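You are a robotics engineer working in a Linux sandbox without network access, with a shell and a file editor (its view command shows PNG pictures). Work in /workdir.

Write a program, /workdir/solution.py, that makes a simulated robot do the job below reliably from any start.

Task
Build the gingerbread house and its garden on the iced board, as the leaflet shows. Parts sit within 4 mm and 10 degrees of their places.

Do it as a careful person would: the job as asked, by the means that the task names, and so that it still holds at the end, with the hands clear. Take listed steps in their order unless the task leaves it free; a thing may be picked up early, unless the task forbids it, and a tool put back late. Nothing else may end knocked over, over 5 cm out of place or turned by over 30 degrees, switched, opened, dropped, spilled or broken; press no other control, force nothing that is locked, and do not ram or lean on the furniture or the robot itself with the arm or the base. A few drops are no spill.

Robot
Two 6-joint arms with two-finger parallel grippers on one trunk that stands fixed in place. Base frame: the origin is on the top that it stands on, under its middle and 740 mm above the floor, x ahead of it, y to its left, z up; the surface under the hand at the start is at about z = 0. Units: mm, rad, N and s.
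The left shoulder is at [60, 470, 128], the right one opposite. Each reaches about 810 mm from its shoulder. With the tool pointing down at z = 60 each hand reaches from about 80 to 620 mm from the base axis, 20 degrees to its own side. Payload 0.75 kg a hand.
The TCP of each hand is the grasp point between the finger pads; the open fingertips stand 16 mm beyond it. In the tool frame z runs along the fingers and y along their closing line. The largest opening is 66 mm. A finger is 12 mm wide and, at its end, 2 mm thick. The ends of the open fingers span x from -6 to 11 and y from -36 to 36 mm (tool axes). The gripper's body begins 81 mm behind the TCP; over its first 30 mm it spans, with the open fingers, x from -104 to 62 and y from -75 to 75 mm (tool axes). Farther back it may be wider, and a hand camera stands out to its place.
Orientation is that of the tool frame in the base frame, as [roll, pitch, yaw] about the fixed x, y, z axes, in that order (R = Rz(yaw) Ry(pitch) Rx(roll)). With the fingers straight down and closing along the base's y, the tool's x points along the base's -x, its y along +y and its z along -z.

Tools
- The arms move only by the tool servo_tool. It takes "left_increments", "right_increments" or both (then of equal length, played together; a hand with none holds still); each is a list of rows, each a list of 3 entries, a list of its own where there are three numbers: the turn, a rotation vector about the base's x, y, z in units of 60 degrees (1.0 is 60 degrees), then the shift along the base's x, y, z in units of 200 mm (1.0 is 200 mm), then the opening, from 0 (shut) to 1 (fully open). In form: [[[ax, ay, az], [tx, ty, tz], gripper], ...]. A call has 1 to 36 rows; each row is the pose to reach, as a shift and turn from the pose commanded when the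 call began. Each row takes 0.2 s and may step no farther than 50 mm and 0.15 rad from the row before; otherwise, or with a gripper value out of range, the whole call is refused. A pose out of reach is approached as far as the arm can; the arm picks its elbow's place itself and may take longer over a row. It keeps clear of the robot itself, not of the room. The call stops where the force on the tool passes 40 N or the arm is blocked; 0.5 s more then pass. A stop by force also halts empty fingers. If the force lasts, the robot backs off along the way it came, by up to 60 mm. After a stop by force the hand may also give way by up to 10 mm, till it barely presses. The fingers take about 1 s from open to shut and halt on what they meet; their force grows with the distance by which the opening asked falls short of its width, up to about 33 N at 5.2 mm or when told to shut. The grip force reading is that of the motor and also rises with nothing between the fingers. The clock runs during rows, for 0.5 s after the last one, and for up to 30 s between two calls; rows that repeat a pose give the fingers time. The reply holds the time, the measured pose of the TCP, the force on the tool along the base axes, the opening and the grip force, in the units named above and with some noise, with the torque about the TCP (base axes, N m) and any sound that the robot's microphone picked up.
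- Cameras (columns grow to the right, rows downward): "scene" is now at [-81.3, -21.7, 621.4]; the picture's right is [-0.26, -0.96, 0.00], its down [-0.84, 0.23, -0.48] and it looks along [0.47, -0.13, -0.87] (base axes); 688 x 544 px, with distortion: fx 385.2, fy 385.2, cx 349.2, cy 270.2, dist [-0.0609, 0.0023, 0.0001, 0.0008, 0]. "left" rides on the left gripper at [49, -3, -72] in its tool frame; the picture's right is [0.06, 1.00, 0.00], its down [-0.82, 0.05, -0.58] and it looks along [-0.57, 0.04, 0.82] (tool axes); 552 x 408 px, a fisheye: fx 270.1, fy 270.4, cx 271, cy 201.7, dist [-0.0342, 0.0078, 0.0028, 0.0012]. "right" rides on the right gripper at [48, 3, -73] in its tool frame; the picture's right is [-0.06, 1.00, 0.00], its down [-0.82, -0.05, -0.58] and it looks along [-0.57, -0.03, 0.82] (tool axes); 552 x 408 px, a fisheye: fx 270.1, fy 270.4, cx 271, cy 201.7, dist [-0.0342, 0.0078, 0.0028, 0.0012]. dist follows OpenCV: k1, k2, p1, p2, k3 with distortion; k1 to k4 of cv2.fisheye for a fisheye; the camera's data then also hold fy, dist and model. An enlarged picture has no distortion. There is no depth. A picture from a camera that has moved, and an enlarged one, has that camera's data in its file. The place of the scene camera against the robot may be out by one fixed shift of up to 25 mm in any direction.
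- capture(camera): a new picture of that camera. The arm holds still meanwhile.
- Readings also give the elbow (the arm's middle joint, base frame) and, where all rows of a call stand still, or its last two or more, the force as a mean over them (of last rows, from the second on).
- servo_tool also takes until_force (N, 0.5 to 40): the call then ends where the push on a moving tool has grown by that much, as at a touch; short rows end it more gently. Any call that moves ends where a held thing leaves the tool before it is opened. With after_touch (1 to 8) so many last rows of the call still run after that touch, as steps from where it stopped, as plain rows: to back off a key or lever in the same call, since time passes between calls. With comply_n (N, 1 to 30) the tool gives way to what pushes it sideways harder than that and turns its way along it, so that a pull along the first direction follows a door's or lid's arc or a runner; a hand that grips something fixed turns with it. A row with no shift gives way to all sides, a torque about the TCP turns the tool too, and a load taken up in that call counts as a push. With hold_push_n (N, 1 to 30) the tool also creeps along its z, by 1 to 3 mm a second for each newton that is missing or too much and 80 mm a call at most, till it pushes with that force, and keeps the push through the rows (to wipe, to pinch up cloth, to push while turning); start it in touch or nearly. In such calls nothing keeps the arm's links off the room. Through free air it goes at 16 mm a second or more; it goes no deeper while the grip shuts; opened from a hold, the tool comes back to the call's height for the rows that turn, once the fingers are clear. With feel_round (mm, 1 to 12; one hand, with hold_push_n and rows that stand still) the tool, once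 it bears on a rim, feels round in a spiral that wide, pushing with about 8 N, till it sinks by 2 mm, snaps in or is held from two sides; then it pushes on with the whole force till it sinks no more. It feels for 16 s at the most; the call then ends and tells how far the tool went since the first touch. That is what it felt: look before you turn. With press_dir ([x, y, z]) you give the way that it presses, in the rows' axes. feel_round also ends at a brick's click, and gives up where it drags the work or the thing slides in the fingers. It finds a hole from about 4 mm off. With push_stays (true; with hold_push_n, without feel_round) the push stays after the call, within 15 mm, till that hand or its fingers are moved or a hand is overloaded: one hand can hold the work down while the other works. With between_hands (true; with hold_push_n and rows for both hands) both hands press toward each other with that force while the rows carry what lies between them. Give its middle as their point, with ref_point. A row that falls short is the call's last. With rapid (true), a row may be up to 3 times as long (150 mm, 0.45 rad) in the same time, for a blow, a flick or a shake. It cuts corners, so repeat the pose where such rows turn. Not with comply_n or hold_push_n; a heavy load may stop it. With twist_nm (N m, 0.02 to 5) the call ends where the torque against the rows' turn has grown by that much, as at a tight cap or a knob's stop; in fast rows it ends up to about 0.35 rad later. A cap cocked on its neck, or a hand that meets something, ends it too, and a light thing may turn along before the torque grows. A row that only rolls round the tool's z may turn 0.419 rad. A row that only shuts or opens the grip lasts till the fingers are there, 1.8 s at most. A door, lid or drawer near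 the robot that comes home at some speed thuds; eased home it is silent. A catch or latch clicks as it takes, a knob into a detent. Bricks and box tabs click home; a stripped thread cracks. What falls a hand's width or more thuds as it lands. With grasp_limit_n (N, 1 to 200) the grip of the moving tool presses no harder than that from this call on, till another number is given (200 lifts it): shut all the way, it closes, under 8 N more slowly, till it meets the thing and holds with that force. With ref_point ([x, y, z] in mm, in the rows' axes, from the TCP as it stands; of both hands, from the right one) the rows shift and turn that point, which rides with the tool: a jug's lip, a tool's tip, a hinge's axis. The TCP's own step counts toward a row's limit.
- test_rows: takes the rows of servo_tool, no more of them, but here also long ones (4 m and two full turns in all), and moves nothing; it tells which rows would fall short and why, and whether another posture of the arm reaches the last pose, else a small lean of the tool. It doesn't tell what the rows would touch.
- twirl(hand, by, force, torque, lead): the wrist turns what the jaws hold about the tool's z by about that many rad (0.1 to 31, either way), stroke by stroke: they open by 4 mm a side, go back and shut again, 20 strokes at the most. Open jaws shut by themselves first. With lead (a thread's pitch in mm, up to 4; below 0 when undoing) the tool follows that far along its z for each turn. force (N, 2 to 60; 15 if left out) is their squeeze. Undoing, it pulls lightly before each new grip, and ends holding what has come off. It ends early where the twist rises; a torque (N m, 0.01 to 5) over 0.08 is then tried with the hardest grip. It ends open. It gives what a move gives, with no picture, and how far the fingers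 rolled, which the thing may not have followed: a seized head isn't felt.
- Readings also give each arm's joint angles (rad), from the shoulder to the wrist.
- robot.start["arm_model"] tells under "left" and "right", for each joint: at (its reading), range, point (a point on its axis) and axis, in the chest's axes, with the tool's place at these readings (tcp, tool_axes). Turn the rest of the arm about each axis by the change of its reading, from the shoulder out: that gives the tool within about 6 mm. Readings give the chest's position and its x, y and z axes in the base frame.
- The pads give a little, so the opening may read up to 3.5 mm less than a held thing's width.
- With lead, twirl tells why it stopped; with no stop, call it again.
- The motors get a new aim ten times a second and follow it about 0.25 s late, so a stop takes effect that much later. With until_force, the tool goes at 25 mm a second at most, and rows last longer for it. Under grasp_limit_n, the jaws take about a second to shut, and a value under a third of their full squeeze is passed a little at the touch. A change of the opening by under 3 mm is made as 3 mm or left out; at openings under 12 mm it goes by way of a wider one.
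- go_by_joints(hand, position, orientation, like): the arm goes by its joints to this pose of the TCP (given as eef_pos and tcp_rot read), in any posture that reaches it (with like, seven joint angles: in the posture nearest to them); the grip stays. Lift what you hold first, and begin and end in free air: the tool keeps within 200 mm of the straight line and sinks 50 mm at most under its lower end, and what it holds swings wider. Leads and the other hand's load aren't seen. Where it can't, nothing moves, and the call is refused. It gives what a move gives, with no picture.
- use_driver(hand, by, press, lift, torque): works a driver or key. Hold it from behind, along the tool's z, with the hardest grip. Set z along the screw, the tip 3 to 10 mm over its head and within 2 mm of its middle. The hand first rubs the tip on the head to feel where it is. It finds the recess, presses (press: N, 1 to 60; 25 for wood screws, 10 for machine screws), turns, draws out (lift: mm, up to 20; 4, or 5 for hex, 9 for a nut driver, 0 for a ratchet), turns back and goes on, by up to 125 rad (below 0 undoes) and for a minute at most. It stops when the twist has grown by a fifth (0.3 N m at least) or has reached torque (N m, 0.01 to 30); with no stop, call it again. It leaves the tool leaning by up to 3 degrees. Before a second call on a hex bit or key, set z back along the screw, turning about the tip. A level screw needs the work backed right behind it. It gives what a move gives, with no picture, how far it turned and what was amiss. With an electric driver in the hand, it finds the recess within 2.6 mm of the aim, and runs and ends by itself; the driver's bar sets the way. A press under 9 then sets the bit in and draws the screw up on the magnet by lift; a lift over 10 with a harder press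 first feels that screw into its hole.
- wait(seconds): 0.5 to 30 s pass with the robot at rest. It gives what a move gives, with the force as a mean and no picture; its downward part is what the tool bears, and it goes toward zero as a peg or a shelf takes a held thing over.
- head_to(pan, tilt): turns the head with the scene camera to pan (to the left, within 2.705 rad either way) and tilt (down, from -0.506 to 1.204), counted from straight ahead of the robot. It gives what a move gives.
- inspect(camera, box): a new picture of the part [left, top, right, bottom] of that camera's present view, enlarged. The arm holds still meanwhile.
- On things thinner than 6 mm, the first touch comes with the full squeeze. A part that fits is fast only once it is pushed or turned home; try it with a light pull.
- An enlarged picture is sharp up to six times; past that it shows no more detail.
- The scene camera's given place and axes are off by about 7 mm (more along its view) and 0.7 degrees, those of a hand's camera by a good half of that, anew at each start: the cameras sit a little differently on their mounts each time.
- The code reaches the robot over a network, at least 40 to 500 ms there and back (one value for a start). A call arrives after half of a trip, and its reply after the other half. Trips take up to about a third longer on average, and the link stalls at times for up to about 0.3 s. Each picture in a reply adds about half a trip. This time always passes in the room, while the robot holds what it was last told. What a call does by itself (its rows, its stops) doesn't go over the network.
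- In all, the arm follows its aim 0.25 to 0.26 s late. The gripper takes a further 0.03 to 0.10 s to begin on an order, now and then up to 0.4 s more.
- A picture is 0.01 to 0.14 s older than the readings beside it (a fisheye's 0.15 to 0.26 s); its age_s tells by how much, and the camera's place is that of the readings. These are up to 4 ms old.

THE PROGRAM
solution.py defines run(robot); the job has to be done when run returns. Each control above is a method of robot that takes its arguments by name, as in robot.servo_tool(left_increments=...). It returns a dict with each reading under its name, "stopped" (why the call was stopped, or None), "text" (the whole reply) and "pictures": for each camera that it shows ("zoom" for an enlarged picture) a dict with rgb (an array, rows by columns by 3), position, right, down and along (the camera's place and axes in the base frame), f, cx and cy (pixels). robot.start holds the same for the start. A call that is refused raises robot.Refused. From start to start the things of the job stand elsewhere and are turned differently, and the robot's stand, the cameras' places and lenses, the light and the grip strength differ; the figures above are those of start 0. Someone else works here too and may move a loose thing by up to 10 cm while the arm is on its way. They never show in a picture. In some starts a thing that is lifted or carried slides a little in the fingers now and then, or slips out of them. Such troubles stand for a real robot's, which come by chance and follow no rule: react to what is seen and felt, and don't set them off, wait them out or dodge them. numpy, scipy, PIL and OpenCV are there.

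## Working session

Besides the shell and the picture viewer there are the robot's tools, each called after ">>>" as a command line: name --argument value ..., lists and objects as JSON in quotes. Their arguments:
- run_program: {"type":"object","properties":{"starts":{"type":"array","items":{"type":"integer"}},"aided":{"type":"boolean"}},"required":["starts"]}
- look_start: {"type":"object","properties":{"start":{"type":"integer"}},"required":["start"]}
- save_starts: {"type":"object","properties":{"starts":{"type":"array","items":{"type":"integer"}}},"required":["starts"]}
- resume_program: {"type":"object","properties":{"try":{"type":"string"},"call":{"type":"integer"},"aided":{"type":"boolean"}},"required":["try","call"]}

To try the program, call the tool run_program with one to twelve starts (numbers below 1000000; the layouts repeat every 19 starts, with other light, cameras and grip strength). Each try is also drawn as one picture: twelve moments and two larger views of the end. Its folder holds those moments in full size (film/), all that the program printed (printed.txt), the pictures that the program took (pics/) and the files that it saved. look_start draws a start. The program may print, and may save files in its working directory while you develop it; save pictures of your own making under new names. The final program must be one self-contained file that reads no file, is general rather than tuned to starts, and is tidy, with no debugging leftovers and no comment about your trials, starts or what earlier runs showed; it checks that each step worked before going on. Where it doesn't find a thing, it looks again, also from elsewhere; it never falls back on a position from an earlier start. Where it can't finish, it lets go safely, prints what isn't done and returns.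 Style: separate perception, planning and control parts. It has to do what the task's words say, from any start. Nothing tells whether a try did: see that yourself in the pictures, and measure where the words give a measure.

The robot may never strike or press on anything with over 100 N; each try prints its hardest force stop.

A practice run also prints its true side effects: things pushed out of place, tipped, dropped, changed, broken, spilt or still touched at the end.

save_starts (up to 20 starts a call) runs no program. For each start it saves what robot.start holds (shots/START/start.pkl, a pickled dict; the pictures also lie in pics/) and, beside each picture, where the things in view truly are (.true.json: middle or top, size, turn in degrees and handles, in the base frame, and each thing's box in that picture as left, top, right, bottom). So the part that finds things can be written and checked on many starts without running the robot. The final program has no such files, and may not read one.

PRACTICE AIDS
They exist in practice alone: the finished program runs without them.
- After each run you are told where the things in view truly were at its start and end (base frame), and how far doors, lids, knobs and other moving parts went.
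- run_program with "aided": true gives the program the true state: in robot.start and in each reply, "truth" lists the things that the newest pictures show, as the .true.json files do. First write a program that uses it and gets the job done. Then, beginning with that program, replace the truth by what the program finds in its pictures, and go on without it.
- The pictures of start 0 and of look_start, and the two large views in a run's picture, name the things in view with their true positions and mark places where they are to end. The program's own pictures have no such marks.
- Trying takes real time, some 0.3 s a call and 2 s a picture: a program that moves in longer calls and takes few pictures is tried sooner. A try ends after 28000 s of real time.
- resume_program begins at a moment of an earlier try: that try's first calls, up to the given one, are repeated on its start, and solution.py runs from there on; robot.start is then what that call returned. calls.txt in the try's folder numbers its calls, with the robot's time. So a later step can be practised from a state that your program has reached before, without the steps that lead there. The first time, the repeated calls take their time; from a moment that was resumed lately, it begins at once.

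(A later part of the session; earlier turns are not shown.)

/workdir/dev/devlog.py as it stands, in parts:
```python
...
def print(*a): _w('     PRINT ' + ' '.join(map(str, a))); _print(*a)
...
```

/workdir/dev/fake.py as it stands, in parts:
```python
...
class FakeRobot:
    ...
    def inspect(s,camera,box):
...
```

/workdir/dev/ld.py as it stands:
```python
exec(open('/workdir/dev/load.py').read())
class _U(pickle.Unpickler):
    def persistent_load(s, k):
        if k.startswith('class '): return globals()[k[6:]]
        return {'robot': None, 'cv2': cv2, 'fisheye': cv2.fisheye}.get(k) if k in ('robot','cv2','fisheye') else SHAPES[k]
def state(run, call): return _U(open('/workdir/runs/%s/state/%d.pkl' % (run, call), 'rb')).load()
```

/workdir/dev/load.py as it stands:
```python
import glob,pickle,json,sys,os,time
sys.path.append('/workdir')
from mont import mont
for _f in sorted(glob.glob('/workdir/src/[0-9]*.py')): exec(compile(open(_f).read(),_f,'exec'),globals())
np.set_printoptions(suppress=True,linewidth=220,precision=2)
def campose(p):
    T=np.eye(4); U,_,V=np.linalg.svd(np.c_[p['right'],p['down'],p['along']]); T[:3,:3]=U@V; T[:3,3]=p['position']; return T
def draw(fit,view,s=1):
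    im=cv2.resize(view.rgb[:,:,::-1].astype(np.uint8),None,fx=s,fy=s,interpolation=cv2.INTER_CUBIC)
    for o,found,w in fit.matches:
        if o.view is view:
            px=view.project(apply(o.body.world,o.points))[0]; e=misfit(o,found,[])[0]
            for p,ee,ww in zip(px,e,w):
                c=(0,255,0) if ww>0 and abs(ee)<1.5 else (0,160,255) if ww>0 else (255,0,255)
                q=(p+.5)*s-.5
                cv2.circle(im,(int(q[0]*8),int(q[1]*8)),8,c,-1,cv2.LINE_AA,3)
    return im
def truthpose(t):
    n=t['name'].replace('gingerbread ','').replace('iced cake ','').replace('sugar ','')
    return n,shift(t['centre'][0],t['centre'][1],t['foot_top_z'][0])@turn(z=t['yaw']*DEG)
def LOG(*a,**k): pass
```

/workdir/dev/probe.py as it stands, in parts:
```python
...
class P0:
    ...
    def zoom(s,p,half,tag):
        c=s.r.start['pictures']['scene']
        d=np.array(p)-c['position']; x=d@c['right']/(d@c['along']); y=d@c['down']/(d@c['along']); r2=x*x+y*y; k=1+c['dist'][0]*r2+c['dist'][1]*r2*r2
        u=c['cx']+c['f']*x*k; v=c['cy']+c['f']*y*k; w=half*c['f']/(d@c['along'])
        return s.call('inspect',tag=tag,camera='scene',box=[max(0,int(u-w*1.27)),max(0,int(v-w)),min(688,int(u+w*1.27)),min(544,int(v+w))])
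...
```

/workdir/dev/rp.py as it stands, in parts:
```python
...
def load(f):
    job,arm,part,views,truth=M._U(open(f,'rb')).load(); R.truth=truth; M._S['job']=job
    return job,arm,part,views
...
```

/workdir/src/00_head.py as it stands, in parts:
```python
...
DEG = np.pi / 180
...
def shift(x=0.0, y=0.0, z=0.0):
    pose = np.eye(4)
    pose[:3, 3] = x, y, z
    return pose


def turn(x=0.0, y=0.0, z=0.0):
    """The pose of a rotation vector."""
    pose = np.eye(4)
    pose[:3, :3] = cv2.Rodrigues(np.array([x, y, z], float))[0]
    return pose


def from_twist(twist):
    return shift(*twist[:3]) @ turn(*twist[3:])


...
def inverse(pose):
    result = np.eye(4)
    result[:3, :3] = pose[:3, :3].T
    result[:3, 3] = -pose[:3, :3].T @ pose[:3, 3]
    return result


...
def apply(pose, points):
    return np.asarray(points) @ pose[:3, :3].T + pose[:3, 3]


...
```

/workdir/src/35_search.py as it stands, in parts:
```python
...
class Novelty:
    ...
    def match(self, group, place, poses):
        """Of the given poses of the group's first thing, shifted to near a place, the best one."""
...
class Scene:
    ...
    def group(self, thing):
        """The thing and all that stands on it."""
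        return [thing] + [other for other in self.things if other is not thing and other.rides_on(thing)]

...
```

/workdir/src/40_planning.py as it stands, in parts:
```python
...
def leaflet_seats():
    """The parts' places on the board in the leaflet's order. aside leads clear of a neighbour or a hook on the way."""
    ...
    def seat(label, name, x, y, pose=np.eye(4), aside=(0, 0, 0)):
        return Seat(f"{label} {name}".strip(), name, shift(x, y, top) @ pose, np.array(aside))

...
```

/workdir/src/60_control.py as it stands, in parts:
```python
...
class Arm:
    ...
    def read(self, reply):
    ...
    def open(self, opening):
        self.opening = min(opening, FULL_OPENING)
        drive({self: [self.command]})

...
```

View /workdir/v/a.png

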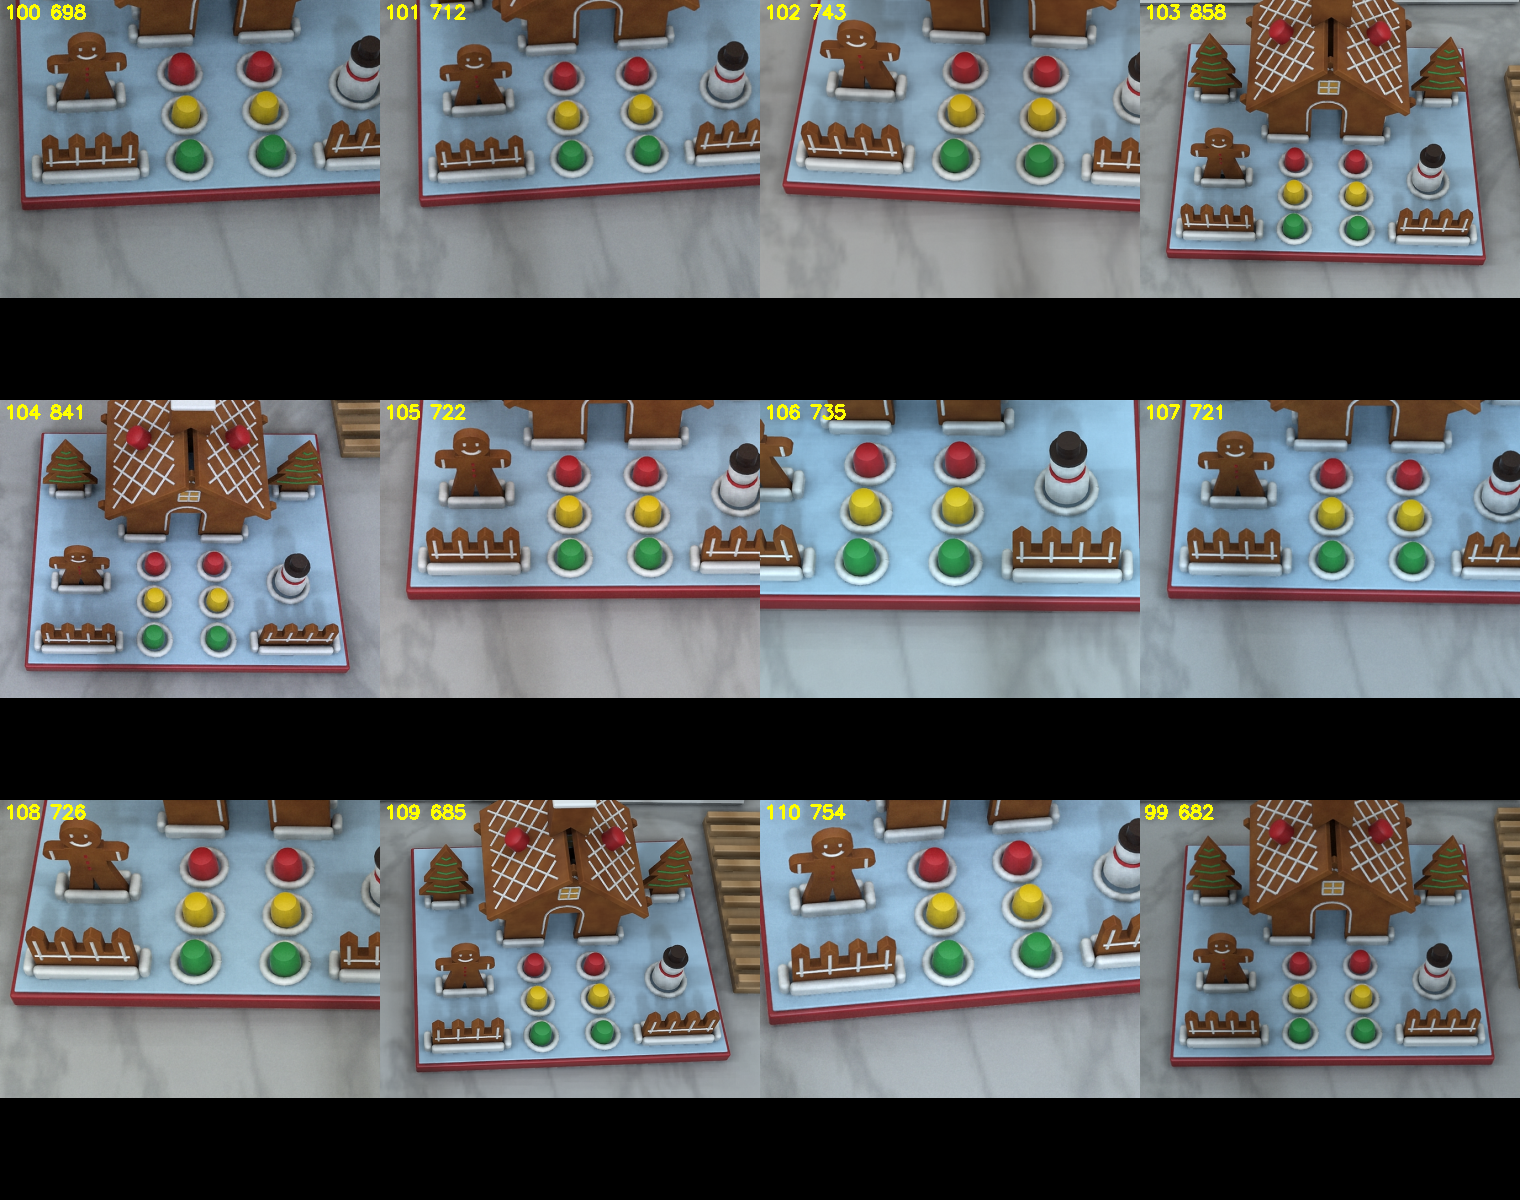

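```bash
cd /workdir; python dev/rel.py '028_*' chimney | cut -c1-130; grep -n "chimney" runs/028_start104/log.txt | cut -c1-200 | tail -22; cat dev/trk.py
```

```text
100 chimn tilt 40 close.y 1.0 low [ 0.7 -0.7  0.4] [0 0 1] [0 0 1] [0 0 1] seen [ 0.  -0.9  0.6]
101 chimn tilt 31 close.y 1.0 low [-0.5  0.7  2.9] [0 1 3] [1 1 1] [1 1 1] seen [-0.   0.5  0.8]
102 chimn tilt 31 close.y 1.0 low [-0.9 -0.5  0. ] [0 1 1] [0 2 1] [0 2 1] seen [-0.2  0.6  0.6]
103 chimn tilt 30 close.y 1.0 low [ 0.8  0.8 -0.1] [0 2 0] [0 6 1] [0 5 1] seen [-0.1  2.9  0.6]
103 chimn tilt 18 close.y 1.0 low [ 0.1 -0.6  0.3] [0 1 1] [0 1 1] [0 1 1] seen [0.  0.2 0.6]
104 chimn tilt 42 close.y 0.0 low [0.9 0.5 3.4] [ 1 -3  6] [ 0 -3  1] [ 0 -3  1] seen [-0.3 -3.6  0.3]
104 chimn tilt  2 close.y 1.0 low [-0.   0.3  3.2] [-1  1  3] [0 1 1] [0 1 1] seen [ 0.3 -0.   0.6]
105 chimn tilt 40 close.y 1.0 low [-0.6 -0.1 -0.2] [0 1 0] [0 1 1] [0 1 1] seen [ 0.3 -0.1  0.9]
106 chimn tilt  8 close.y 1.0 low [ 0.5  0.  -0.4] [-1  1  0] [0 3 1] [0 3 1] seen [ 0.4 -1.2  0.6]
107 chimn tilt 40 close.y 1.0 low [ 0.4 -0.8 -0.2] [0 1 1] [1 1 1] [1 1 1] seen [ 0.7 -0.1  0.4]
108 chimn tilt 11 close.y 1.0 low [-0.9  0.2  2.2] [-1  1  2] [0 1 1] [0 1 1] seen [ 0.3 -0.8  0.6]
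109 chimn tilt 30 close.y 1.0 low [-0.2  0.7  0.3] [1 1 1] [1 1 1] [1 1 1] seen [-0.4  0.5  0.5]
110 chimn tilt 42 close.y 1.0 low [-0.2  0.6  1.3] [-1  0  3] [1 0 1] [1 0 1] seen [0.4 0.2 0.1]
t99 chimn tilt 30 close.y 1.0 low [-0.3 -0.3 -0.7] [0 0 0] [1 0 1] [1 0 1] seen [ 0.2 -0.1  0.5]
298: 873 c373 locate chimney True [-0.3 -3.6  0.3 -1.9  0.2  0.1] corr [-0.6  0.   0.4 -0.  -0.1  0. ] #125 132/139 | 0/3 0/0 0/0 ERR [-0.4  0.2 -0.3] tilt 2/0
299: 873 c373 placed chimney [-0.3 -3.6  0.3 -1.9  0.2  0.1]
303: 884 c376 agreement chimney 0.95 inf
305: 888 c377 confirm chimney True [ 0.5 -0.9 -0.2  0.2  0.  -0.1] #127 75/78
306: 891 c377 step chimney
307: 892 c377 plan chimney right seat 0.00 [ 3.   0.  41.   0.   3.1  0. ] 30
309: 893 c378 confirm chimney True [ 0.1 -0.   0.  -0.1 -0.1  0.1] #128 71/76
310: 900 c381 locate chimney True [-0.1  0.9  0.8  1.2  0.1 -0.2] corr [-0.  -0.   0.4  0.  -0.  -0. ] #129 161/166 ERR [ 0.2 -0.4  0.3] tilt 1/0
312: 903 c383 gripped chimney 22.40 23.80 [-2.   0.2 -1.5 -0.1 -0.   0.1]
315: 910 c388 locate chimney True [ 2.2 -0.3  0.9 -0.4 -2.8 -0.1] corr [-0.  -0.4  0.3 -0.1 -0.2 -0. ] #131 95/102 | 26/28 47/51 0/0 ERR [0.9 0.5 0.7] tilt 3/0
318: 919 c392 locate chimney True [ 0.3 -0.8  0.3 -1.  -0.7 -0.4] corr [ 0.2 -0.2  0.1 -0.2 -0.2 -0.1] #133 98/109 | 20/26 48/48 0/0 ERR [ 0.3 -0.4  1.5] tilt 1/3
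320: 919 c392 hovering chimney [ 0.7 -0.9  2.1 -0.9 -0.7 -0.3]
321: 921 c393 lowered chimney [-0.1  0.4  0.3  0.1 -0.  -0. ]
322: 923 c394 lowered chimney [-0.   0.3  3.2  0.3  0.2 -0. ]
324: 929 c399 locate chimney True [ 0.3 -0.   0.6 -0.7 -0.1 -0.1] corr [ 0.4 -0.5  0.4 -0.2 -0.3 -0.1] #135 171/177 | 57/59 52/53 0/0 ERR [ 0.2 -0.6 -0.1] tilt 1/0
325: 929 c399 placed chimney [ 0.3 -0.   0.6 -0.7 -0.1 -0.1]
329: 937 c402 agreement chimney 0.96 inf
331: 939 c403 confirm chimney True [-0.2 -0.3 -0.  -0.4  0.2  0.2] #137 74/78
672:1798 c753 agreement chimney 0.97 inf
674:1800 c754 confirm chimney True [ 0.2  2.2  0.7 -0.8  0.2  0. ] #267 72/77
736:1894 c789 agreement chimney 0.96 inf
738:1896 c790 confirm chimney True [ 0.1  0.2  0.1  0.  -0.  -0.1] #288 79/81
# trk.py run name : true poses in the board's axes over time
exec(open('/workdir/dev/ld.py').read())
import sys
np.set_printoptions(precision=1,suppress=True,linewidth=200)
f=open('/workdir/runs/%s/truth.pkl'%sys.argv[1],'rb'); last={}
try:
    while True:
        n,T=pickle.load(f); b=[t for t in T if 'board' in t['name']]
        if not b: continue
        B=shift(*b[0]['centre'][:2])@turn(z=b[0]['yaw']*DEG)
        for t in T:
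            if any(a in t['name'] for a in sys.argv[2:]):
                p=apply(inverse(B),t['centre']) if t is not b[0] else np.array(t['centre'])
                if (abs(p[0])<135 and abs(p[1])<120 and p[2]<125 or t is b[0]) and min([np.linalg.norm(p-q) for q in last.get(t['name'],[])[-3:]]+[9])>0.8:
                    last.setdefault(t['name'],[]).append(p); print(n,t['name'],p,t['yaw']-b[0]['yaw'],t['tilt'])
except EOFError: pass
```

```bash
cd /workdir; grep -n -A22 "step right red gumdrop" runs/028_start100/log.txt | grep -v seek | cut -c1-220; grep -n "red gumdrop" runs/028_start100/log.txt | tail -8 | cut -c1-200
```

```text
372:1254 c438 step right red gumdrop
373-1254 c438 plan red gumdrop right seat 0.39 [ 4.5 -2.6 23.9 -2.7  0.7  0.9] 30
375-1256 c439 confirm red gumdrop True [-0.  0.  0. -0. -0. -0.] #159 46/46
376-1266 c442 locate red gumdrop True [-0.5  1.3  0.   0.  -0.  -0. ] corr [ 0.2  0.2 -0.1 -0.   0.   0. ] #160 99/99 ERR [-0.1  0.2 -0.7] tilt 0/0
377-1268 c443 settle right [-0.4 -0.2 -0.2  0.3 -0.2  0.1]
378-1270 c444 gripped red gumdrop 16.50 17.80 [ 0.9  0.4  1.5  0.  -0.2  0.3]
379-1290 c449   board [-0.2  0.  -0.1 -0.   0.1  0. ] corr [-0.2 -0.1  0.6 -0.2 -0.1 -0. ] #161 222/226 | 309/315
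381-1291 c449 locate red gumdrop True [-0.2  0.3  0.2  1.   0.9  0.1] corr [-0.2 -0.1  0.6 -0.2 -0.1 -0. ] #162 46/46 | 0/0 0/0 0/0 ERR [-1.9  0.9 -0.4] tilt 0/1
382-1301 c453   board [ 0.2  0.  -0.  -0.  -0.  -0.1] corr [ 0.8 -0.3  0.2 -0.2 -0.  -0.1] #163 239/243 | 286/296
384-1301 c453 locate red gumdrop True [-0.3  0.1 -0.   0.6  1.5 -0.2] corr [ 0.8 -0.3  0.2 -0.2 -0.  -0.1] #164 71/71 | 0/0 0/0 0/0 ERR [-0.4  0.9 -0.5] tilt 1/1
385-1303 c454 settle right [-0.6  0.6  0.7  0.2  0.  -0.1]
386-1303 c454 hovering red gumdrop [-0.6  0.6  0.7  0.2  0.  -0.1]
387-1305 c455 lowered red gumdrop [-0.5  0.6  0.7  0.1  0.  -0. ]
388-1307 c456 lowered red gumdrop [ 0.1  0.3  1.2  0.2  0.1 -0.2]
389-1316 c461   board [ 0.  -0.1 -0.  -0.  -0.  -0. ] corr [ 0.7 -0.3  0.2 -0.2 -0.1 -0. ] #165 362/378 | 383/394
390-1316 c461 locate red gumdrop True [ 0.1  0.1  0.1  0.3  0.5 -1. ] corr [ 0.7 -0.3  0.2 -0.2 -0.1 -0. ] #166 78/78 | 0/0 0/0 0/0 ERR [-0.9  1.  -1.5] tilt 0/0
391-1316 c461 placed red gumdrop [ 0.1  0.1  0.1  0.3  0.5 -1. ]
392-1323 c463 agreement door gable 0.87 inf
394-1327 c464 confirm door gable True [ 0.   0.1  0.  -0.  -0.   0. ] #167 164/177
390:1316 c461 locate red gumdrop True [ 0.1  0.1  0.1  0.3  0.5 -1. ] corr [ 0.7 -0.3  0.2 -0.2 -0.1 -0. ] #166 78/78 | 0/0 0/0 0/0 ERR [-0.9  1.  -1.5] tilt 0/0
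391:1316 c461 placed red gumdrop [ 0.1  0.1  0.1  0.3  0.5 -1. ]
395:1327 c464 agreement red gumdrop 0.89 inf
397:1330 c465 confirm red gumdrop True [ 0.3  0.2 -0.   0.  -0.  -0. ] #168 27/28
578:1782 c634 agreement red gumdrop 0.89 inf
580:1784 c635 confirm red gumdrop True [ 0.1  0.1 -0.   0.  -0.   0. ] #237 28/30
587:1788 c637 agreement red gumdrop 0.90 inf
589:1790 c638 confirm red gumdrop True [ 0.   0.1  0.   0.2 -0.1  0. ] #240 35/40
```

```bash
cd /workdir; python - <<'EOF'
exec(open('/workdir/dev/ld.py').read())
np.set_printoptions(precision=1,suppress=True,linewidth=200)
def tr(run,name,frm=0,to=9999,sel=lambda p:True):
    f=open('/workdir/runs/%s/truth.pkl'%run,'rb'); last={}
    try:
        while True:
            n,T=pickle.load(f); b=[t for t in T if 'board' in t['name']]
            if not b or not frm<=n<=to: continue
            B=shift(*b[0]['centre'][:2])@turn(z=b[0]['yaw']*DEG)
            for t in T:
                if name in t['name']:
                    p=apply(inverse(B),t['centre'])
                    if sel(p):
                        k=(tuple(t['centre']),t['tilt'])
                        if k!=last.get(0): print(n,t['name'],p,t['tilt'],'board',b[0]['centre'],b[0]['yaw'])
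                        last[0]=k
    except EOFError: pass
tr('028_start100','red gumdrop',450,sel=lambda p:abs(p[0]-26)<10 and abs(p[1]+26)<10)
tr('028_start104','chimney',395)
EOF
grep -n "step\|slide" runs/028_start100/log.txt | tail -9; grep -A12 "step board" runs/028_start104/log.txt | tail -14 | cut -c1-200
```

```text
450 red gumdrop [ 27.7 -26.5  37. ] 1 board [391.0, -84.0, 11.0] -87.0
451 red gumdrop [ 27.7 -26.5  36. ] 1 board [391.0, -84.0, 11.0] -87.0
454 red gumdrop [ 25.7 -26.4  35. ] 3 board [391.0, -84.0, 11.0] -87.0
455 red gumdrop [ 25.7 -26.4  27. ] 3 board [391.0, -84.0, 11.0] -87.0
456 red gumdrop [ 25.6 -27.4  24. ] 3 board [391.0, -84.0, 11.0] -87.0
457 red gumdrop [ 25.6 -27.4  23. ] 0 board [391.0, -84.0, 11.0] -87.0
395 gingerbread chimney [  0.  51. 135.] 0 board [324.0, -48.0, 11.0] -90.0
577 gingerbread chimney [  0.  54. 135.] 0 board [324.0, -48.0, 11.0] -90.0
626 gingerbread chimney [  1.  54. 135.] 0 board [324.0, -48.0, 11.0] -90.0
772 gingerbread chimney [  1.1  54.  135. ] 0 board [229.0, -45.0, 11.0] -91.0
320:1104 c383 step man
346:1171 c410 step left red gumdrop
372:1254 c438 step right red gumdrop
398:1331 c465 step left yellow gumdrop
424:1413 c492 step right yellow gumdrop
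450:1481 c519 step left green gumdrop
473:1544 c544 step right green gumdrop
496:1621 c570 step left fence
522:1691 c597 step right fence
--
1810 c761 step board
1811 c761 slide 0.06 left [-113.5  131.1   20.6    2.4    1.8    0.2]
1824 c765   board [ 0.1 -0.   0.   0.   0.  -0. ] corr [ 0.   0.3  0.7 -0.  -0.1 -0. ] #275 157/169 | 232/290
1826 c766 settle left [-2.   1.  -0.9 -0.1 -0.   0.1]
1826 c766 slide 0.09 right [115.3 135.5  20.3   0.8  -2.9  -0.1]
1835 c770   board [ 0.1  0.2  0.  -0.  -0.  -0. ] corr [-0.   0.8  0.2 -0.1 -0.1 -0.2] #276 306/313 | 169/214
1837 c771 settle right [ 0.2 -0.1 -0.  -0.1  0.1  0. ]
1867 c777 agreement board 0.63 inf
1869 c778     seek [473, 434]
1869 c778 confirm board True [-2.1 -0.2 -0.1  0.   0.  -0.7] #277 500/527
1869 c778 agreement fence 0.47 0.53
1871 c779     seek [192, 156, -110, 152]
1871 c779 confirm fence True [ 0.1  0.3 -0.   0.2 -0.   0.2] #278 199/206
```

```bash
cd /workdir; awk '{n=substr($2,2)+0} n>=556 && n<=582' runs/028_start104/log.txt | grep -v seek | cut -c1-200; sed -n 346,371p runs/028_start100/log.txt | grep -v seek | cut -c1-200; python - <<'EOF'
exec(open('/workdir/dev/ld.py').read())
np.set_printoptions(precision=1,suppress=True,linewidth=200)
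def tr(run,name,frm=0,to=9999,sel=lambda p:True):
    f=open('/workdir/runs/%s/truth.pkl'%run,'rb'); last={}
    try:
        while True:
            n,T=pickle.load(f); b=[t for t in T if 'board' in t['name']]
            if not b or not frm<=n<=to: continue
            B=shift(*b[0]['centre'][:2])@turn(z=b[0]['yaw']*DEG)
            for t in T:
                if name in t['name']:
                    p=apply(inverse(B),t['centre'])
                    if sel(p):
                        k=(tuple(t['centre']),t['tilt'])
                        if k!=last.get(0): print(n,t['name'],p,t['tilt'],'board',b[0]['centre'],b[0]['yaw'])
                        last[0]=k
    except EOFError: pass
tr('028_start100','red gumdrop',410,sel=lambda p:abs(p[0]+26)<10 and abs(p[1]+26)<10)
tr('028_start104','roof',395,sel=lambda p:p[0]>0)
tr('028_start104','roof',395,sel=lambda p:p[0]<0)
EOF
```

```text
1381 c558 locate red gumdrop True [ 0.2  0.5  0.   0.  -0.  -0.4] corr [ 0.3 -0.   0.2  0.   0.1 -0. ] #192 118/118 ERR [-0.9  0.3 -0.6] tilt 0/0
1383 c559 settle left [-1.7  0.8  0.   0.   0.1 -0. ]
1385 c560 gripped red gumdrop 16.20 17.80 [-1.2  1.5  1.  -0.1  0.2 -0.1]
1396 c565   board [-0.1  0.2 -0.1 -0.   0.1  0.1] corr [-0.4 -0.5 -0.5  0.1 -0.2 -0. ] #193 236/279 | 342/343
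1396 c565 locate red gumdrop True [ 0.6  0.2  0.2 -0.3 -1.9 -0.2] corr [-0.4 -0.5 -0.5  0.1 -0.2 -0. ] #194 58/60 | 0/0 0/0 0/0 ERR [ 1.8 -0.5  0.4] tilt 2/0
1406 c569   board [ 0.1 -0.3  0.   0.1  0.  -0. ] corr [ 0.4 -0.8  0.1  0.1 -0.   0. ] #195 260/272 | 297/312
1406 c569 locate red gumdrop True [ 0.3 -0.1 -0.  -0.3 -1.4  0. ] corr [ 0.4 -0.8  0.1  0.1 -0.   0. ] #196 77/77 | 0/0 0/0 0/0 ERR [ 1.3 -0.4  0.2] tilt 1/2
1406 c569 settle left [ 0.4 -0.6 -1.2 -0.3 -1.4  0.1]
1406 c569 hovering red gumdrop [ 0.4 -0.6 -1.2 -0.3 -1.4  0.1]
1408 c570 lowered red gumdrop [ 0.  -0.2  0.1  0.3  0.  -0.1]
1410 c571 lowered red gumdrop [ 0.8  0.5  0.7  0.2 -0.2 -0.1]
1421 c576   board [ 0.   0.1  0.  -0.  -0.  -0. ] corr [ 0.5 -0.9  0.2  0.  -0.2  0.1] #197 373/395 | 393/395
1421 c576 locate red gumdrop True [ 1.2  0.4  0.2  0.2 -0.6 -0.5] corr [ 0.5 -0.9  0.2  0.  -0.2  0.1] #198 71/72 | 0/0 0/0 0/0 ERR [ 1.5 -0.6 -1.3] tilt 0/0
1421 c576 placed red gumdrop [ 1.2  0.4  0.2  0.2 -0.6 -0.5]
1431 c578 agreement door gable 0.84 inf
1433 c579 confirm door gable True [ 0.  -0.1  0.   0.1  0.  -0. ] #199 158/174
1434 c579 agreement red gumdrop 0.87 inf
1436 c580 confirm red gumdrop True [-0.3  0.3 -0.   0.  -0.  -0. ] #200 23/26
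1436 c580 step left yellow gumdrop
1436 c580 plan yellow gumdrop right seat 0.24 [-8.  -0.  21.5  3.1  0.   0.7] 30
1439 c581 confirm yellow gumdrop True [ 0.1  0.1 -0.  -0.  -0.  -0. ] #201 43/43
1171 c410 step left red gumdrop
1172 c410 plan red gumdrop right seat 0.57 [ 5.2 -0.  23.9 -3.  -0.   1. ] 30
1175 c411 confirm red gumdrop True [ 0.   0.  -0.  -0.  -0.  -0.3] #149 46/46
1185 c414 locate red gumdrop True [-0.7  0.9 -0.   0.  -0.  -0.5] corr [ 0.   0.2 -0.1 -0.1  0.   0. ] #150 114/114 ERR [-0.5  0.7 -0.7] tilt 0/0
1187 c415 settle right [-1.2 -0.7 -0.6  0.   0.2  0. ]
1188 c416 gripped red gumdrop 16.80 17.80 [-0.5 -0.4  2.5 -0.  -0.2 -0.1]
1208 c422   board [ 0.1 -0.1 -0.  -0.  -0.  -0. ] corr [ 0.1  0.3  0.  -0.1 -0.1 -0.1] #151 252/270 | 373/393
1208 c422 locate red gumdrop True [-0.4  0.1  0.3  0.3  1.2  0. ] corr [ 0.1  0.3  0.  -0.1 -0.1 -0.1] #152 43/47 | 0/0 0/0 0/0 ERR [-2.  -0.3 -0.4] tilt 0/1
1221 c426   board [-0. -0.  0. -0. -0. -0.] corr [ 1.1 -0.2  0.4 -0.1 -0.1  0. ] #153 241/252 | 319/349
1222 c426 locate red gumdrop True [-0.2 -0.  -0.  -0.2  1.2 -0.3] corr [ 1.1 -0.2  0.4 -0.1 -0.1  0. ] #154 75/75 | 0/0 0/0 0/0 ERR [-1.6  0.9 -0.6] tilt 1/2
1224 c427 settle right [-0.3  0.9 -0.8  0.2  0.2  0. ]
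1224 c427 hovering red gumdrop [-0.3  0.9 -0.8  0.2  0.2  0. ]
1226 c428 lowered red gumdrop [-1.   1.5  1.  -0.   0.1 -0.3]
1228 c429 lowered red gumdrop [0.3 0.7 1.7 0.3 0.1 0.2]
1238 c434   board [-0.  0. -0. -0. -0. -0.] corr [ 0.7 -0.3  0.2 -0.1 -0.2  0. ] #155 370/394 | 380/396
1238 c434 locate red gumdrop True [-0.8  0.3  0.4 -0.1 -1.  -0.1] corr [ 0.7 -0.3  0.2 -0.1 -0.2  0. ] #156 76/82 | 0/0 0/0 0/0 ERR [-1.6  0.9 -2.1] tilt 1/9
1238 c434 placed red gumdrop [-0.8  0.3  0.4 -0.1 -1.  -0.1]
1246 c436 agreement door gable 0.88 inf
1250 c437 confirm door gable True [-0.1 -0.  -0.  -0.   0.1  0.1] #157 163/178
1250 c437 agreement red gumdrop 0.90 inf
1253 c438 confirm red gumdrop True [ 0.7  0.6 -0.1  0.2 -0.1  0. ] #158 34/36
419 red gumdrop [-27.7 -31.6 173. ] 1 board [391.0, -84.0, 11.0] -87.0
420 red gumdrop [-27.7 -31.6 174. ] 1 board [391.0, -84.0, 11.0] -87.0
421 red gumdrop [-26.7 -31.6 174. ] 1 board [391.0, -84.0, 11.0] -87.0
423 red gumdrop [-23.4 -25.8  35. ] 1 board [391.0, -84.0, 11.0] -87.0
424 red gumdrop [-22.4 -26.9  33. ] 2 board [391.0, -84.0, 11.0] -87.0
427 red gumdrop [-25.4 -26.7  34. ] 3 board [391.0, -84.0, 11.0] -87.0
428 red gumdrop [-25.4 -25.7  28. ] 3 board [391.0, -84.0, 11.0] -87.0
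429 red gumdrop [-25.5 -27.7  25. ] 4 board [391.0, -84.0, 11.0] -87.0
430 red gumdrop [-26.4 -26.7  24. ] 9 board [391.0, -84.0, 11.0] -87.0
395 gingerbread roof [40. 49. 98.] 40 board [324.0, -48.0, 11.0] -90.0
577 gingerbread roof [40. 52. 98.] 40 board [324.0, -48.0, 11.0] -90.0
772 gingerbread roof [40.1 52.7 98. ] 40 board [229.0, -45.0, 11.0] -91.0
773 gingerbread roof [40.1 51.7 98. ] 40 board [229.0, -45.0, 11.0] -91.0
395 gingerbread roof [-39.  50.  98.] 40 board [324.0, -48.0, 11.0] -90.0
573 gingerbread roof [-39.  51.  98.] 40 board [324.0, -48.0, 11.0] -90.0
772 gingerbread roof [-38.9  51.3  98. ] 40 board [229.0, -45.0, 11.0] -91.0
```

```bash
cd /workdir; cat > dev/gum.py <<'EOF'
exec(open('/workdir/dev/ld.py').read())
import sys,glob,re,collections
np.set_printoptions(precision=2,suppress=True,linewidth=200)
Rr=[]
for g in sys.argv[1:]:
  for run in sorted(glob.glob('/workdir/runs/'+g)):
    T={}
    try:
        f=open(run+'/truth.pkl','rb')
        while True: n,t=pickle.load(f); T[n]=t
    except (EOFError,FileNotFoundError): pass
    c=None
    for l in open(run+'/log.txt'):
        if m:=re.match(r' *\d+ c(\d+) step (.*)',l): label=m.group(2).strip()
        if m:=re.match(r' *\d+ c(\d+) plan (.*?) (left|right) (\w+) [\d.]+ \[(.*?)\]',l): G=from_twist(np.array(m.group(5).split(),float)); kind=m.group(4); side=m.group(3)
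        if m:=re.match(r' *\d+ c(\d+) lowered (.*?) \[(.*?)\]',l): c=int(m.group(1)); low=np.array(m.group(3).split(),float)
        if (m:=re.match(r' *\d+ c(\d+) placed (.*?) \[(.*?)\]',l)) and kind=='seat' and c and 'gumdrop' in m.group(2):
            name=m.group(2); seat=next((s for s in leaflet_seats() if s.label==label),None); out=[]
            if not seat: continue
            for n in (c,c+1,c+2):
                b=[t for t in T.get(n,[]) if 'board' in t['name']]
                if not b: continue
                S=shift(*b[0]['centre'][:2])@turn(z=b[0]['yaw']*DEG)@shift(*seat.pose[:2,3]); P=[np.r_[apply(inverse(S),t['centre']),t['tilt']] for t in T[n] if t['name'].endswith(name)]
                P=[p for p in P if np.linalg.norm(p[:2])<15]; out+=P[:1]
            if len(out)==3:
                Rr.append((label,side,*out,low))
                if np.hypot(*out[0][:2])>2.0 or out[2][3]>1 or out[0][2]>24: print(run[-11:],label,side,'low',low[:3],*[o.round(1) for o in out])
for key in sorted({r[:2] for r in Rr}):
    A=np.array([r[2:5] for r in Rr if r[:2]==key]); print(key,len(A),'before',A[:,0].mean(0),A[:,0].std(0),'after',A[:,2].mean(0),A[:,2].std(0))
EOF
python dev/gum.py '02[3-8]_*'
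```

```text
023_start47 right red gumdrop left low [0.3 1.4 1.5] [-1.6  1.4 24.   4. ] [-1.5  0.4 23.   0. ] [-1.5  0.4 23.   0. ]
026_start82 left red gumdrop right low [ 0.6 -0.   1.6] [ 1.  -1.3 25.   5. ] [ 0.1 -0.3 24.   9. ] [ 0.1 -0.3 24.   9. ]
026_start86 left red gumdrop right low [ 0.4 -0.6  1.5] [-1.4  1.5 23.   1. ] [-1.4  1.5 23.   0. ] [-1.4  1.5 23.   0. ]
027_start91 left red gumdrop right low [-0.3  1.4  1.5] [ 2.1 -0.6 25.   4. ] [ 1.1 -0.5 24.   9. ] [ 1.1 -0.5 24.   9. ]
027_start96 right red gumdrop right low [-0.5  0.5 -2. ] [ 1.  1. 25.  1.] [ 1.  1. 23.  0.] [ 1.  1. 23.  0.]
027_start97 left red gumdrop right low [ 0.7 -0.4  2.5] [ 0.3  0.6 25.   4. ] [ 0.3  0.6 23.   0. ] [ 0.3  0.6 23.   0. ]
28_start100 left red gumdrop right low [0.3 0.7 1.7] [ 0.5 -1.7 25.   4. ] [-0.4 -0.7 24.   9. ] [-0.4 -0.7 24.   9. ]
28_start105 right red gumdrop right low [-0.1  0.1  0.9] [ 0.5 -0.5 23.   6. ] [ 0.5 -0.5 23.   5. ] [ 0.5 -0.5 23.   5. ]
28_start106 left red gumdrop left low [ 0.6 -0.6  1.3] [ 0.5 -1.4 25.   4. ] [ 0.5 -1.4 23.   0. ] [ 0.5 -1.4 23.   0. ]
('left red gumdrop', 'left') 9 before [ 0.18 -0.62 23.78  2.67] [0.55 0.73 0.63 1.49] after [ 0.17 -0.4  23.    0.  ] [0.56 0.59 0.   0.  ]
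('left red gumdrop', 'right') 45 before [ 0.16  0.04 23.27  3.07] [0.75 0.75 0.71 1.53] after [ 0.12 -0.11 23.07  0.6 ] [0.68 0.69 0.25 2.24]
('right red gumdrop', 'left') 6 before [-0.96  0.36 23.5   3.5 ] [0.45 0.83 0.5  0.5 ] after [-0.79  0.03 23.    0.  ] [0.38 0.44 0.   0.  ]
('right red gumdrop', 'right') 39 before [ 0.2  -0.06 23.13  2.97] [0.66 0.6  0.46 1.42] after [ 0.1  -0.31 23.    0.13] [0.62 0.86 0.   0.79]
```

```bash
cd /workdir; grep -n "roof\|chimney" runs/028_start103/log.txt | grep -v "agreement\|confirm" | cut -c1-175 | sed -n '22,62p'; grep -n "roof" runs/028_start106/log.txt | grep -v "agreement\|confirm\|examine" | cut -c1-175 | head -14
```

```text
206: 750 c258 step right roof
208: 760 c263 study roof [ 0.   0.1  0.  -0.  -0.  -0. ] [193.3 351.9   0.5   0.    0.    2.7] #96 882/893 | 811/896 ERR [ 0.7 -0.5  0.5] tilt 0/0
209: 767 c265 plan roof left top 2.28 [-4.   4.  22.8  2.8 -1.2  0.3] 30
212: 776 c269 locate roof True [-0.   0.6 -0.1 -0.  -0.   0.1] corr [ 0.1  0.2 -1.1 -0.  -0.   0. ] #98 316/356 ERR [0.7 0.1 0.5] tilt 0/0
214: 779 c271 gripped roof 17.10 18 [ 0.9  0.6  0.4 -0.2 -0.3 -0.5]
216: 798 c277 locate roof True [-0.2 -0.1  1.3 -2.5  0.4 -0.2] corr [-0.4  0.   0.1  0.1 -0.1 -0.2] #99 299/558 | 330/504 7/9 27/27 ERR [-0.2  0.5  1.4] tilt 3/3
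218: 809 c281 locate roof True [ 0.   0.   0.3  0.1  0.1 -0. ] corr [-0.4  0.4  0.3  0.1 -0.1 -0.2] #100 301/545 | 310/471 1/3 23/23 ERR [-0.4 -0.1  1.3] tilt 0/3
220: 811 c282 hovering roof [-0.5 -0.5  0.5 -0.   0.  -0.2]
221: 812 c283 lowered roof [-0.7 -0.8 -0.1  0.1  0.  -0.3]
222: 813 c284 lowered roof [ 0.2 -0.7  0.5 -0.2 -0.1 -0.1]
223: 819 c289 locate roof True [-0.3 -0.7  0.1 -0.  -0.  -0.7] corr [-0.6 -0.1  0.1  0.  -0.1 -0. ] #101 662/735 | 596/607 0/0 25/39 ERR [-0.8 -0.1  0.1] tilt 0/0
224: 819 c289 placed roof [-0.3 -0.7  0.1 -0.  -0.  -0.7]
228: 825 c292 step right roof
229: 825 c292 plan roof right seat 0.24 [ 5.2 -0.  24.5 -3.  -0.   1. ] 30
232: 835 c296 locate roof True [-0.5  0.7  0.   0.  -0.   0. ] corr [ 0.5  0.4  0.7 -0.1 -0.1  0.1] #104 572/646 ERR [-1.2  0.7  0.2] tilt 0/0
234: 838 c298 gripped roof 16.40 18 [-0.4 -1.   0.9 -0.  -0.6  0.1]
237: 856 c304 locate roof True [-1.7  0.6 -1.   0.6  0.9 -0.5] corr [ 0.6  2.9 -0.2 -0.1 -0.1  0.1] #106 423/558 | 323/364 7/13 9/10 ERR [-1.  -1.7 -1.3] tilt 39/39
240: 866 c308 locate roof True [ 1.8  0.   1.5  0.3  0.2 -0.5] corr [ 0.5  0.3  1.   0.  -0.1 -0.1] #108 299/632 | 426/531 45/48 2/2 ERR [ 0.5 -0.4 -0.4] tilt 39/40
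242: 872 c310 hovering roof [-1.1 -0.2 -0.1 -0.1 -0.1  0.1]
243: 873 c311 lowered roof [-1.9  2.2 -1.4  0.3  0.3 -0.1]
244: 875 c312 lowered roof [-1.4  2.2 -0.9  0.1  0.2 -0.3]
247: 883 c316 locate roof True [ 0.2  0.2  0.1  0.9  0.8 -0.4] corr [ 0.4  0.5  0.6 -0.  -0.2 -0.1] #110 229/630 | 418/529 43/44 2/2 ERR [1.  0.3 0.6] tilt 39/40
249: 883 c316 hovering roof [-0.5  1.  -0.7  1.   0.9 -0.6]
250: 886 c317 lowered roof [-1.   0.6 -0.1  0.1  0.4  0. ]
251: 888 c318 lowered roof [-1.2  0.5 -0.7 -0.2  0.1 -0.2]
253: 898 c323 locate roof True [-0.7  4.8  1.   0.2  0.1  0.1] corr [ 0.3 -0.1 -0.  -0.3 -0.1 -0.1] #112 767/839 | 732/776 50/50 0/1 ERR [0.3 0.1 0.2] tilt 40/40
254: 898 c323 placed roof [-0.7  4.8  1.   0.2  0.1  0.1]
261: 913 c327 step right roof
262: 914 c327 plan roof right seat 0.01 [10.1  0.  20.8 -0.  -2.5 -0. ] 30
265: 925 c331 locate roof True [ 0.2 -0.2  0.2 -0.1 -0.6  0.1] corr [-0.   0.   0.1 -0.   0.  -0. ] #116 416/462 ERR [ 0.2 -0.3  0.3] tilt 41/40
267: 929 c333 gripped roof 17.10 18 [ 1.1 -0.5  1.4  0.1  0.2  0.2]
270: 942 c338 locate roof True [ 0.4 -0.2 -0.3  0.9  1.1 -0.7] corr [ 0.   0.1  0.4 -0.  -0.   0. ] #118 239/378 | 486/559 0/0 36/41 ERR [0.3 0.1 0.2] tilt 39/40
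273: 955 c342 locate roof True [-0.1 -0.1 -0.1  0.1  0.  -0.1] corr [ 0.2  0.4  0.4 -0.  -0.  -0.1] #120 249/382 | 416/511 0/0 39/44 ERR [ 0.2 -0.9  0.5] tilt 40/40
275: 957 c343 hovering roof [ 0.6 -0.2 -1.5 -0.  -0.   0. ]
276: 959 c344 lowered roof [-0.7  0.1 -1.8 -0.  -0.   0. ]
277: 960 c345 lowered roof [-0.6 -0.1 -1.1 -0.1  0.   0. ]
279: 970 c350 locate roof True [-1.1  4.1  1.3  0.1  0.1 -0.1] corr [ 0.   0.4  0.3 -0.  -0.  -0. ] #122 434/480 | 737/757 0/0 50/52 ERR [ 0.7  0.4 -0.2] tilt 40/40
280: 970 c350 placed roof [-1.1  4.1  1.3  0.1  0.1 -0.1]
287: 985 c354 step right roof
288: 986 c354 plan roof right seat 0.01 [10.1  0.  20.8 -0.  -2.5 -0. ] 30
291: 995 c358 locate roof True [ 0.2 -0.3  0.2 -0.  -0.8 -0. ] corr [-0.   0.   0.1 -0.   0.  -0. ] #126 439/489 ERR [ 0.5 -0.1 -0.1] tilt 41/40
154: 551 c205 step left roof
155: 551 c205 plan roof left seat 0.13 [-8.  -0.  22.1  3.1  0.   0.7] 30
158: 562 c209 locate roof True [-0.1  0.9  0.  -0.   0.  -0. ] corr [-0.2 -0.   0.3  0.1 -0.   0.1] #77 605/622 ERR [ 1.8  5.4 -0. ] tilt 0/0
160: 566 c211 gripped roof 16.80 18 [ 2.1 -0.6  1.4 -0.1  0.1  0.3]
163: 578 c216 locate roof True [ 0.4 -0.2  0.1  0.7 -0.6  1.4] corr [-0.3 -0.3  0.8  0.  -0.2  0. ] #79 118/203 | 615/665 42/47 17/22 ERR [0.9 1.  1. ] tilt 40/40
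166: 589 c220 locate roof True [ 0.1  0.  -0.2 -0.  -0.1  0.1] corr [ 0.1 -0.2  0.9  0.  -0.1  0. ] #81 124/204 | 529/634 52/54 16/18 ERR [0.3 0.6 0.9] tilt 40/41
168: 592 c221 hovering roof [ 0.4 -0.3  0.1  0.  -0.1  0.1]
169: 593 c222 lowered roof [-0.5 -0.4  0.  -0.1  0.1 -0. ]
170: 595 c223 lowered roof [ 0.9  0.7 -1.2  0.3 -0.2 -0.3]
172: 603 c228 locate roof True [ 0.5  2.7  0.8  0.2 -0.1 -0.4] corr [-0.1  0.   0.5  0.  -0.2  0. ] #83 503/522 | 734/771 61/62 41/42 ERR [0.8 0.3 0.6] tilt 40/40
173: 603 c228 placed roof [ 0.5  2.7  0.8  0.2 -0.1 -0.4]
186: 620 c234 step right roof
187: 620 c234 plan roof left seat 0.61 [-3.8 -6.6 23.5 -1.2  2.   0.5] 30
190: 632 c239 locate roof True [-0.2  0.2  0.  -0.   0.   0.2] corr [ 0.1 -0.4  0.8  0.1 -0.3 -0.1] #89 749/793 ERR [-2.9  2.  -0. ] tilt 0/0
```

```bash
cd /workdir; cat > solution.py <<'EOF'
import numpy as np, cv2
def show(tag, r, side='left'):
    t = [(x['centre'], x['tilt'], x['yaw']) for x in r.get('truth', []) if 'roof' in x['name'] and x['centre'][2] > 60]
    print(tag, r['time_s'], r[side + '_eef_pos'], r[side + '_tcp_rot'], r[side + '_grip_width'], r[side + '_finger_force'], r[side + '_contact_force'], t)
def run(robot):
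    show('start', robot.start)
    r = robot.inspect(camera='left', box=[170, 170, 380, 325]); show('pic', r)
    r = robot.servo_tool(left_increments=[[[0, 0, 0], [0, 0, 0], 27.4 / 66]]); show('open', r)
    r = robot.inspect(camera='left', box=[170, 170, 380, 325]); show('pic', r)
    r = robot.wait(seconds=1); show('wait', r)
EOF
```

```text
(no output)
```

>>> resume_program --try "028_start106" --call 223 --aided true

```text
start 106: the program crashed; ended at 355 s after 1 calls; force stops 0; side effects: ginger roof1 is still touched; picture: runs/029_start106/film.png
truly, at the start (base frame, mm): iced cake board middle [383.0, 62.0, 11.0], turned -91.0 degrees; window gable middle [395.0, 284.0, 62.0], turned -111.0 degrees; door gable middle [356.0, 299.0, 62.0], turned -111.0 degrees; gingerbread wall middle [277.0, 329.0, 40.0], turned -111.0 degrees; gingerbread wall middle [316.0, 314.0, 40.0], turned -111.0 degrees; gingerbread roof middle [152.0, 191.0, 10.0], turned 90.0 degrees; gingerbread roof middle [456.0, 465.0, 10.0], turned -89.0 degrees; gingerbread chimney middle [492.0, 298.0, 20.0], turned 82.0 degrees; gingerbread tree middle [443.0, -131.0, 50.0], turned -92.0 degrees; gingerbread tree middle [485.0, -132.0, 50.0], turned -92.0 degrees; gingerbread man middle [401.0, -129.0, 44.0], turned -92.0 degrees; sugar snowman middle [324.0, -220.0, 24.0], turned 75.0 degrees; gingerbread fence middle [317.0, -127.0, 29.0], turned -92.0 degrees; gingerbread fence middle [359.0, -128.0, 29.0], turned -92.0 degrees; red gumdrop middle [487.0, -288.0, 9.0], turned 123.0 degrees; red gumdrop middle [232.0, -92.0, 9.0], turned 124.0 degrees
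truly, at the end (base frame, mm): iced cake board middle [383.0, 62.0, 11.0], turned -91.0 degrees; window gable middle [476.0, 61.0, 66.0], turned -91.0 degrees; door gable middle [390.0, 63.0, 66.0], turned -91.0 degrees; gingerbread wall middle [433.0, 104.0, 44.0], turned 179.0 degrees; gingerbread wall middle [432.0, 17.0, 44.0], turned -1.0 degrees; gingerbread roof middle [152.0, 191.0, 10.0], turned 90.0 degrees; gingerbread roof middle [434.0, 100.0, 99.0], turned -92.0 degrees; gingerbread chimney middle [492.0, 298.0, 20.0], turned 82.0 degrees; gingerbread tree middle [443.0, -131.0, 50.0], turned -92.0 degrees; gingerbread tree middle [485.0, -132.0, 50.0], turned -92.0 degrees; gingerbread man middle [401.0, -129.0, 44.0], turned -92.0 degrees; sugar snowman middle [324.0, -220.0, 24.0], turned 75.0 degrees; gingerbread fence middle [317.0, -127.0, 29.0], turned -92.0 degrees; gingerbread fence middle [359.0, -128.0, 29.0], turned -92.0 degrees; red gumdrop middle [487.0, -288.0, 9.0], turned 123.0 degrees; red gumdrop middle [232.0, -92.0, 9.0], turned 124.0 degrees
start 355.3 [433.3, 104.4, 111.3] [3.138, 0.281, 1.576] 16.8 4.1 [-3.0, 3.1, 1.3] [([434.0, 100.0, 99.0], 40, -92.0)]
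Traceback (most recent call last):
  File "solution.py", line 7, in run
    r = robot.inspect(camera='left', box=[170, 170, 380, 325]); show('pic', r)
                                                                ~~~~^^^^^^^^^^
  File "solution.py", line 4, in show
    print(tag, r['time_s'], r[side + '_eef_pos'], r[side + '_tcp_rot'], r[side + '_grip_width'], r[side + '_finger_force'], r[side + '_contact_force'], t)
               ~^^^^^^^^^^
KeyError: 'time_s'
```

```bash
cd /workdir; sed -i "s/; show('pic', r)//" solution.py; cat solution.py | tail -6
```

```text
def run(robot):
    show('start', robot.start)
    r = robot.inspect(camera='left', box=[170, 170, 380, 325])
    r = robot.servo_tool(left_increments=[[[0, 0, 0], [0, 0, 0], 27.4 / 66]]); show('open', r)
    r = robot.inspect(camera='left', box=[170, 170, 380, 325])
    r = robot.wait(seconds=1); show('wait', r)
```

>>> resume_program --try "028_start106" --call 223 --aided true

```text
start 106: the program ran to its end; ended at 359 s after 4 calls; force stops 0; side effects: ginger roof1 is still touched; picture: runs/030_start106/film.png
truly, at the start (base frame, mm): iced cake board middle [383.0, 62.0, 11.0], turned -91.0 degrees; window gable middle [395.0, 284.0, 62.0], turned -111.0 degrees; door gable middle [356.0, 299.0, 62.0], turned -111.0 degrees; gingerbread wall middle [277.0, 329.0, 40.0], turned -111.0 degrees; gingerbread wall middle [316.0, 314.0, 40.0], turned -111.0 degrees; gingerbread roof middle [152.0, 191.0, 10.0], turned 90.0 degrees; gingerbread roof middle [456.0, 465.0, 10.0], turned -89.0 degrees; gingerbread chimney middle [492.0, 298.0, 20.0], turned 82.0 degrees; gingerbread tree middle [443.0, -131.0, 50.0], turned -92.0 degrees; gingerbread tree middle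 [485.0, -132.0, 50.0], turned -92.0 degrees; gingerbread man middle [401.0, -129.0, 44.0], turned -92.0 degrees; sugar snowman middle [324.0, -220.0, 24.0], turned 75.0 degrees; gingerbread fence middle [317.0, -127.0, 29.0], turned -92.0 degrees; gingerbread fence middle [359.0, -128.0, 29.0], turned -92.0 degrees; red gumdrop middle [487.0, -288.0, 9.0], turned 123.0 degrees; red gumdrop middle [232.0, -92.0, 9.0], turned 124.0 degrees
truly, at the end (base frame, mm): iced cake board middle [383.0, 62.0, 11.0], turned -91.0 degrees; window gable middle [475.0, 61.0, 66.0], turned -91.0 degrees; door gable middle [387.0, 62.0, 66.0], turned -91.0 degrees; gingerbread wall middle [433.0, 104.0, 44.0], turned 179.0 degrees; gingerbread wall middle [432.0, 17.0, 44.0], turned -1.0 degrees; gingerbread roof middle [152.0, 191.0, 10.0], turned 90.0 degrees; gingerbread roof middle [430.0, 101.0, 98.0], turned -91.0 degrees; gingerbread chimney middle [492.0, 298.0, 20.0], turned 82.0 degrees; gingerbread tree middle [443.0, -131.0, 50.0], turned -92.0 degrees; gingerbread tree middle [485.0, -132.0, 50.0], turned -92.0 degrees; gingerbread man middle [401.0, -129.0, 44.0], turned -92.0 degrees; sugar snowman middle [324.0, -220.0, 24.0], turned 75.0 degrees; gingerbread fence middle [317.0, -127.0, 29.0], turned -92.0 degrees; gingerbread fence middle [359.0, -128.0, 29.0], turned -92.0 degrees; red gumdrop middle [487.0, -288.0, 9.0], turned 123.0 degrees; red gumdrop middle [232.0, -92.0, 9.0], turned 124.0 degrees
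start 355.3 [433.3, 104.4, 111.3] [3.138, 0.281, 1.576] 16.8 4.1 [-3.0, 3.1, 1.3] [([434.0, 100.0, 99.0], 40, -92.0)]
open 356.9 [433.3, 104.5, 111.2] [3.14, 0.281, 1.576] 27.8 0.2 [0.4, 1.0, 0.9] [([430.0, 101.0, 98.0], 40, -91.0)]
wait 358.6 [433.4, 104.5, 111.3] [3.14, 0.281, 1.576] 27.8 0.0 [0.0, 0.7, -0.1] [([430.0, 101.0, 98.0], 40, -91.0)]
```

```bash
cd /workdir; ls runs/030_start106/pics; python - <<'EOF'
import cv2,glob,numpy as np
ps=sorted(glob.glob('/workdir/runs/030_start106/pics/*zoom.png'))[-2:]
cv2.imwrite('/workdir/v/a.png',np.hstack([cv2.imread(p) for p in ps]))
EOF
```

```text
262_zoom.json
262_zoom.png
264_zoom.json
264_zoom.png
```

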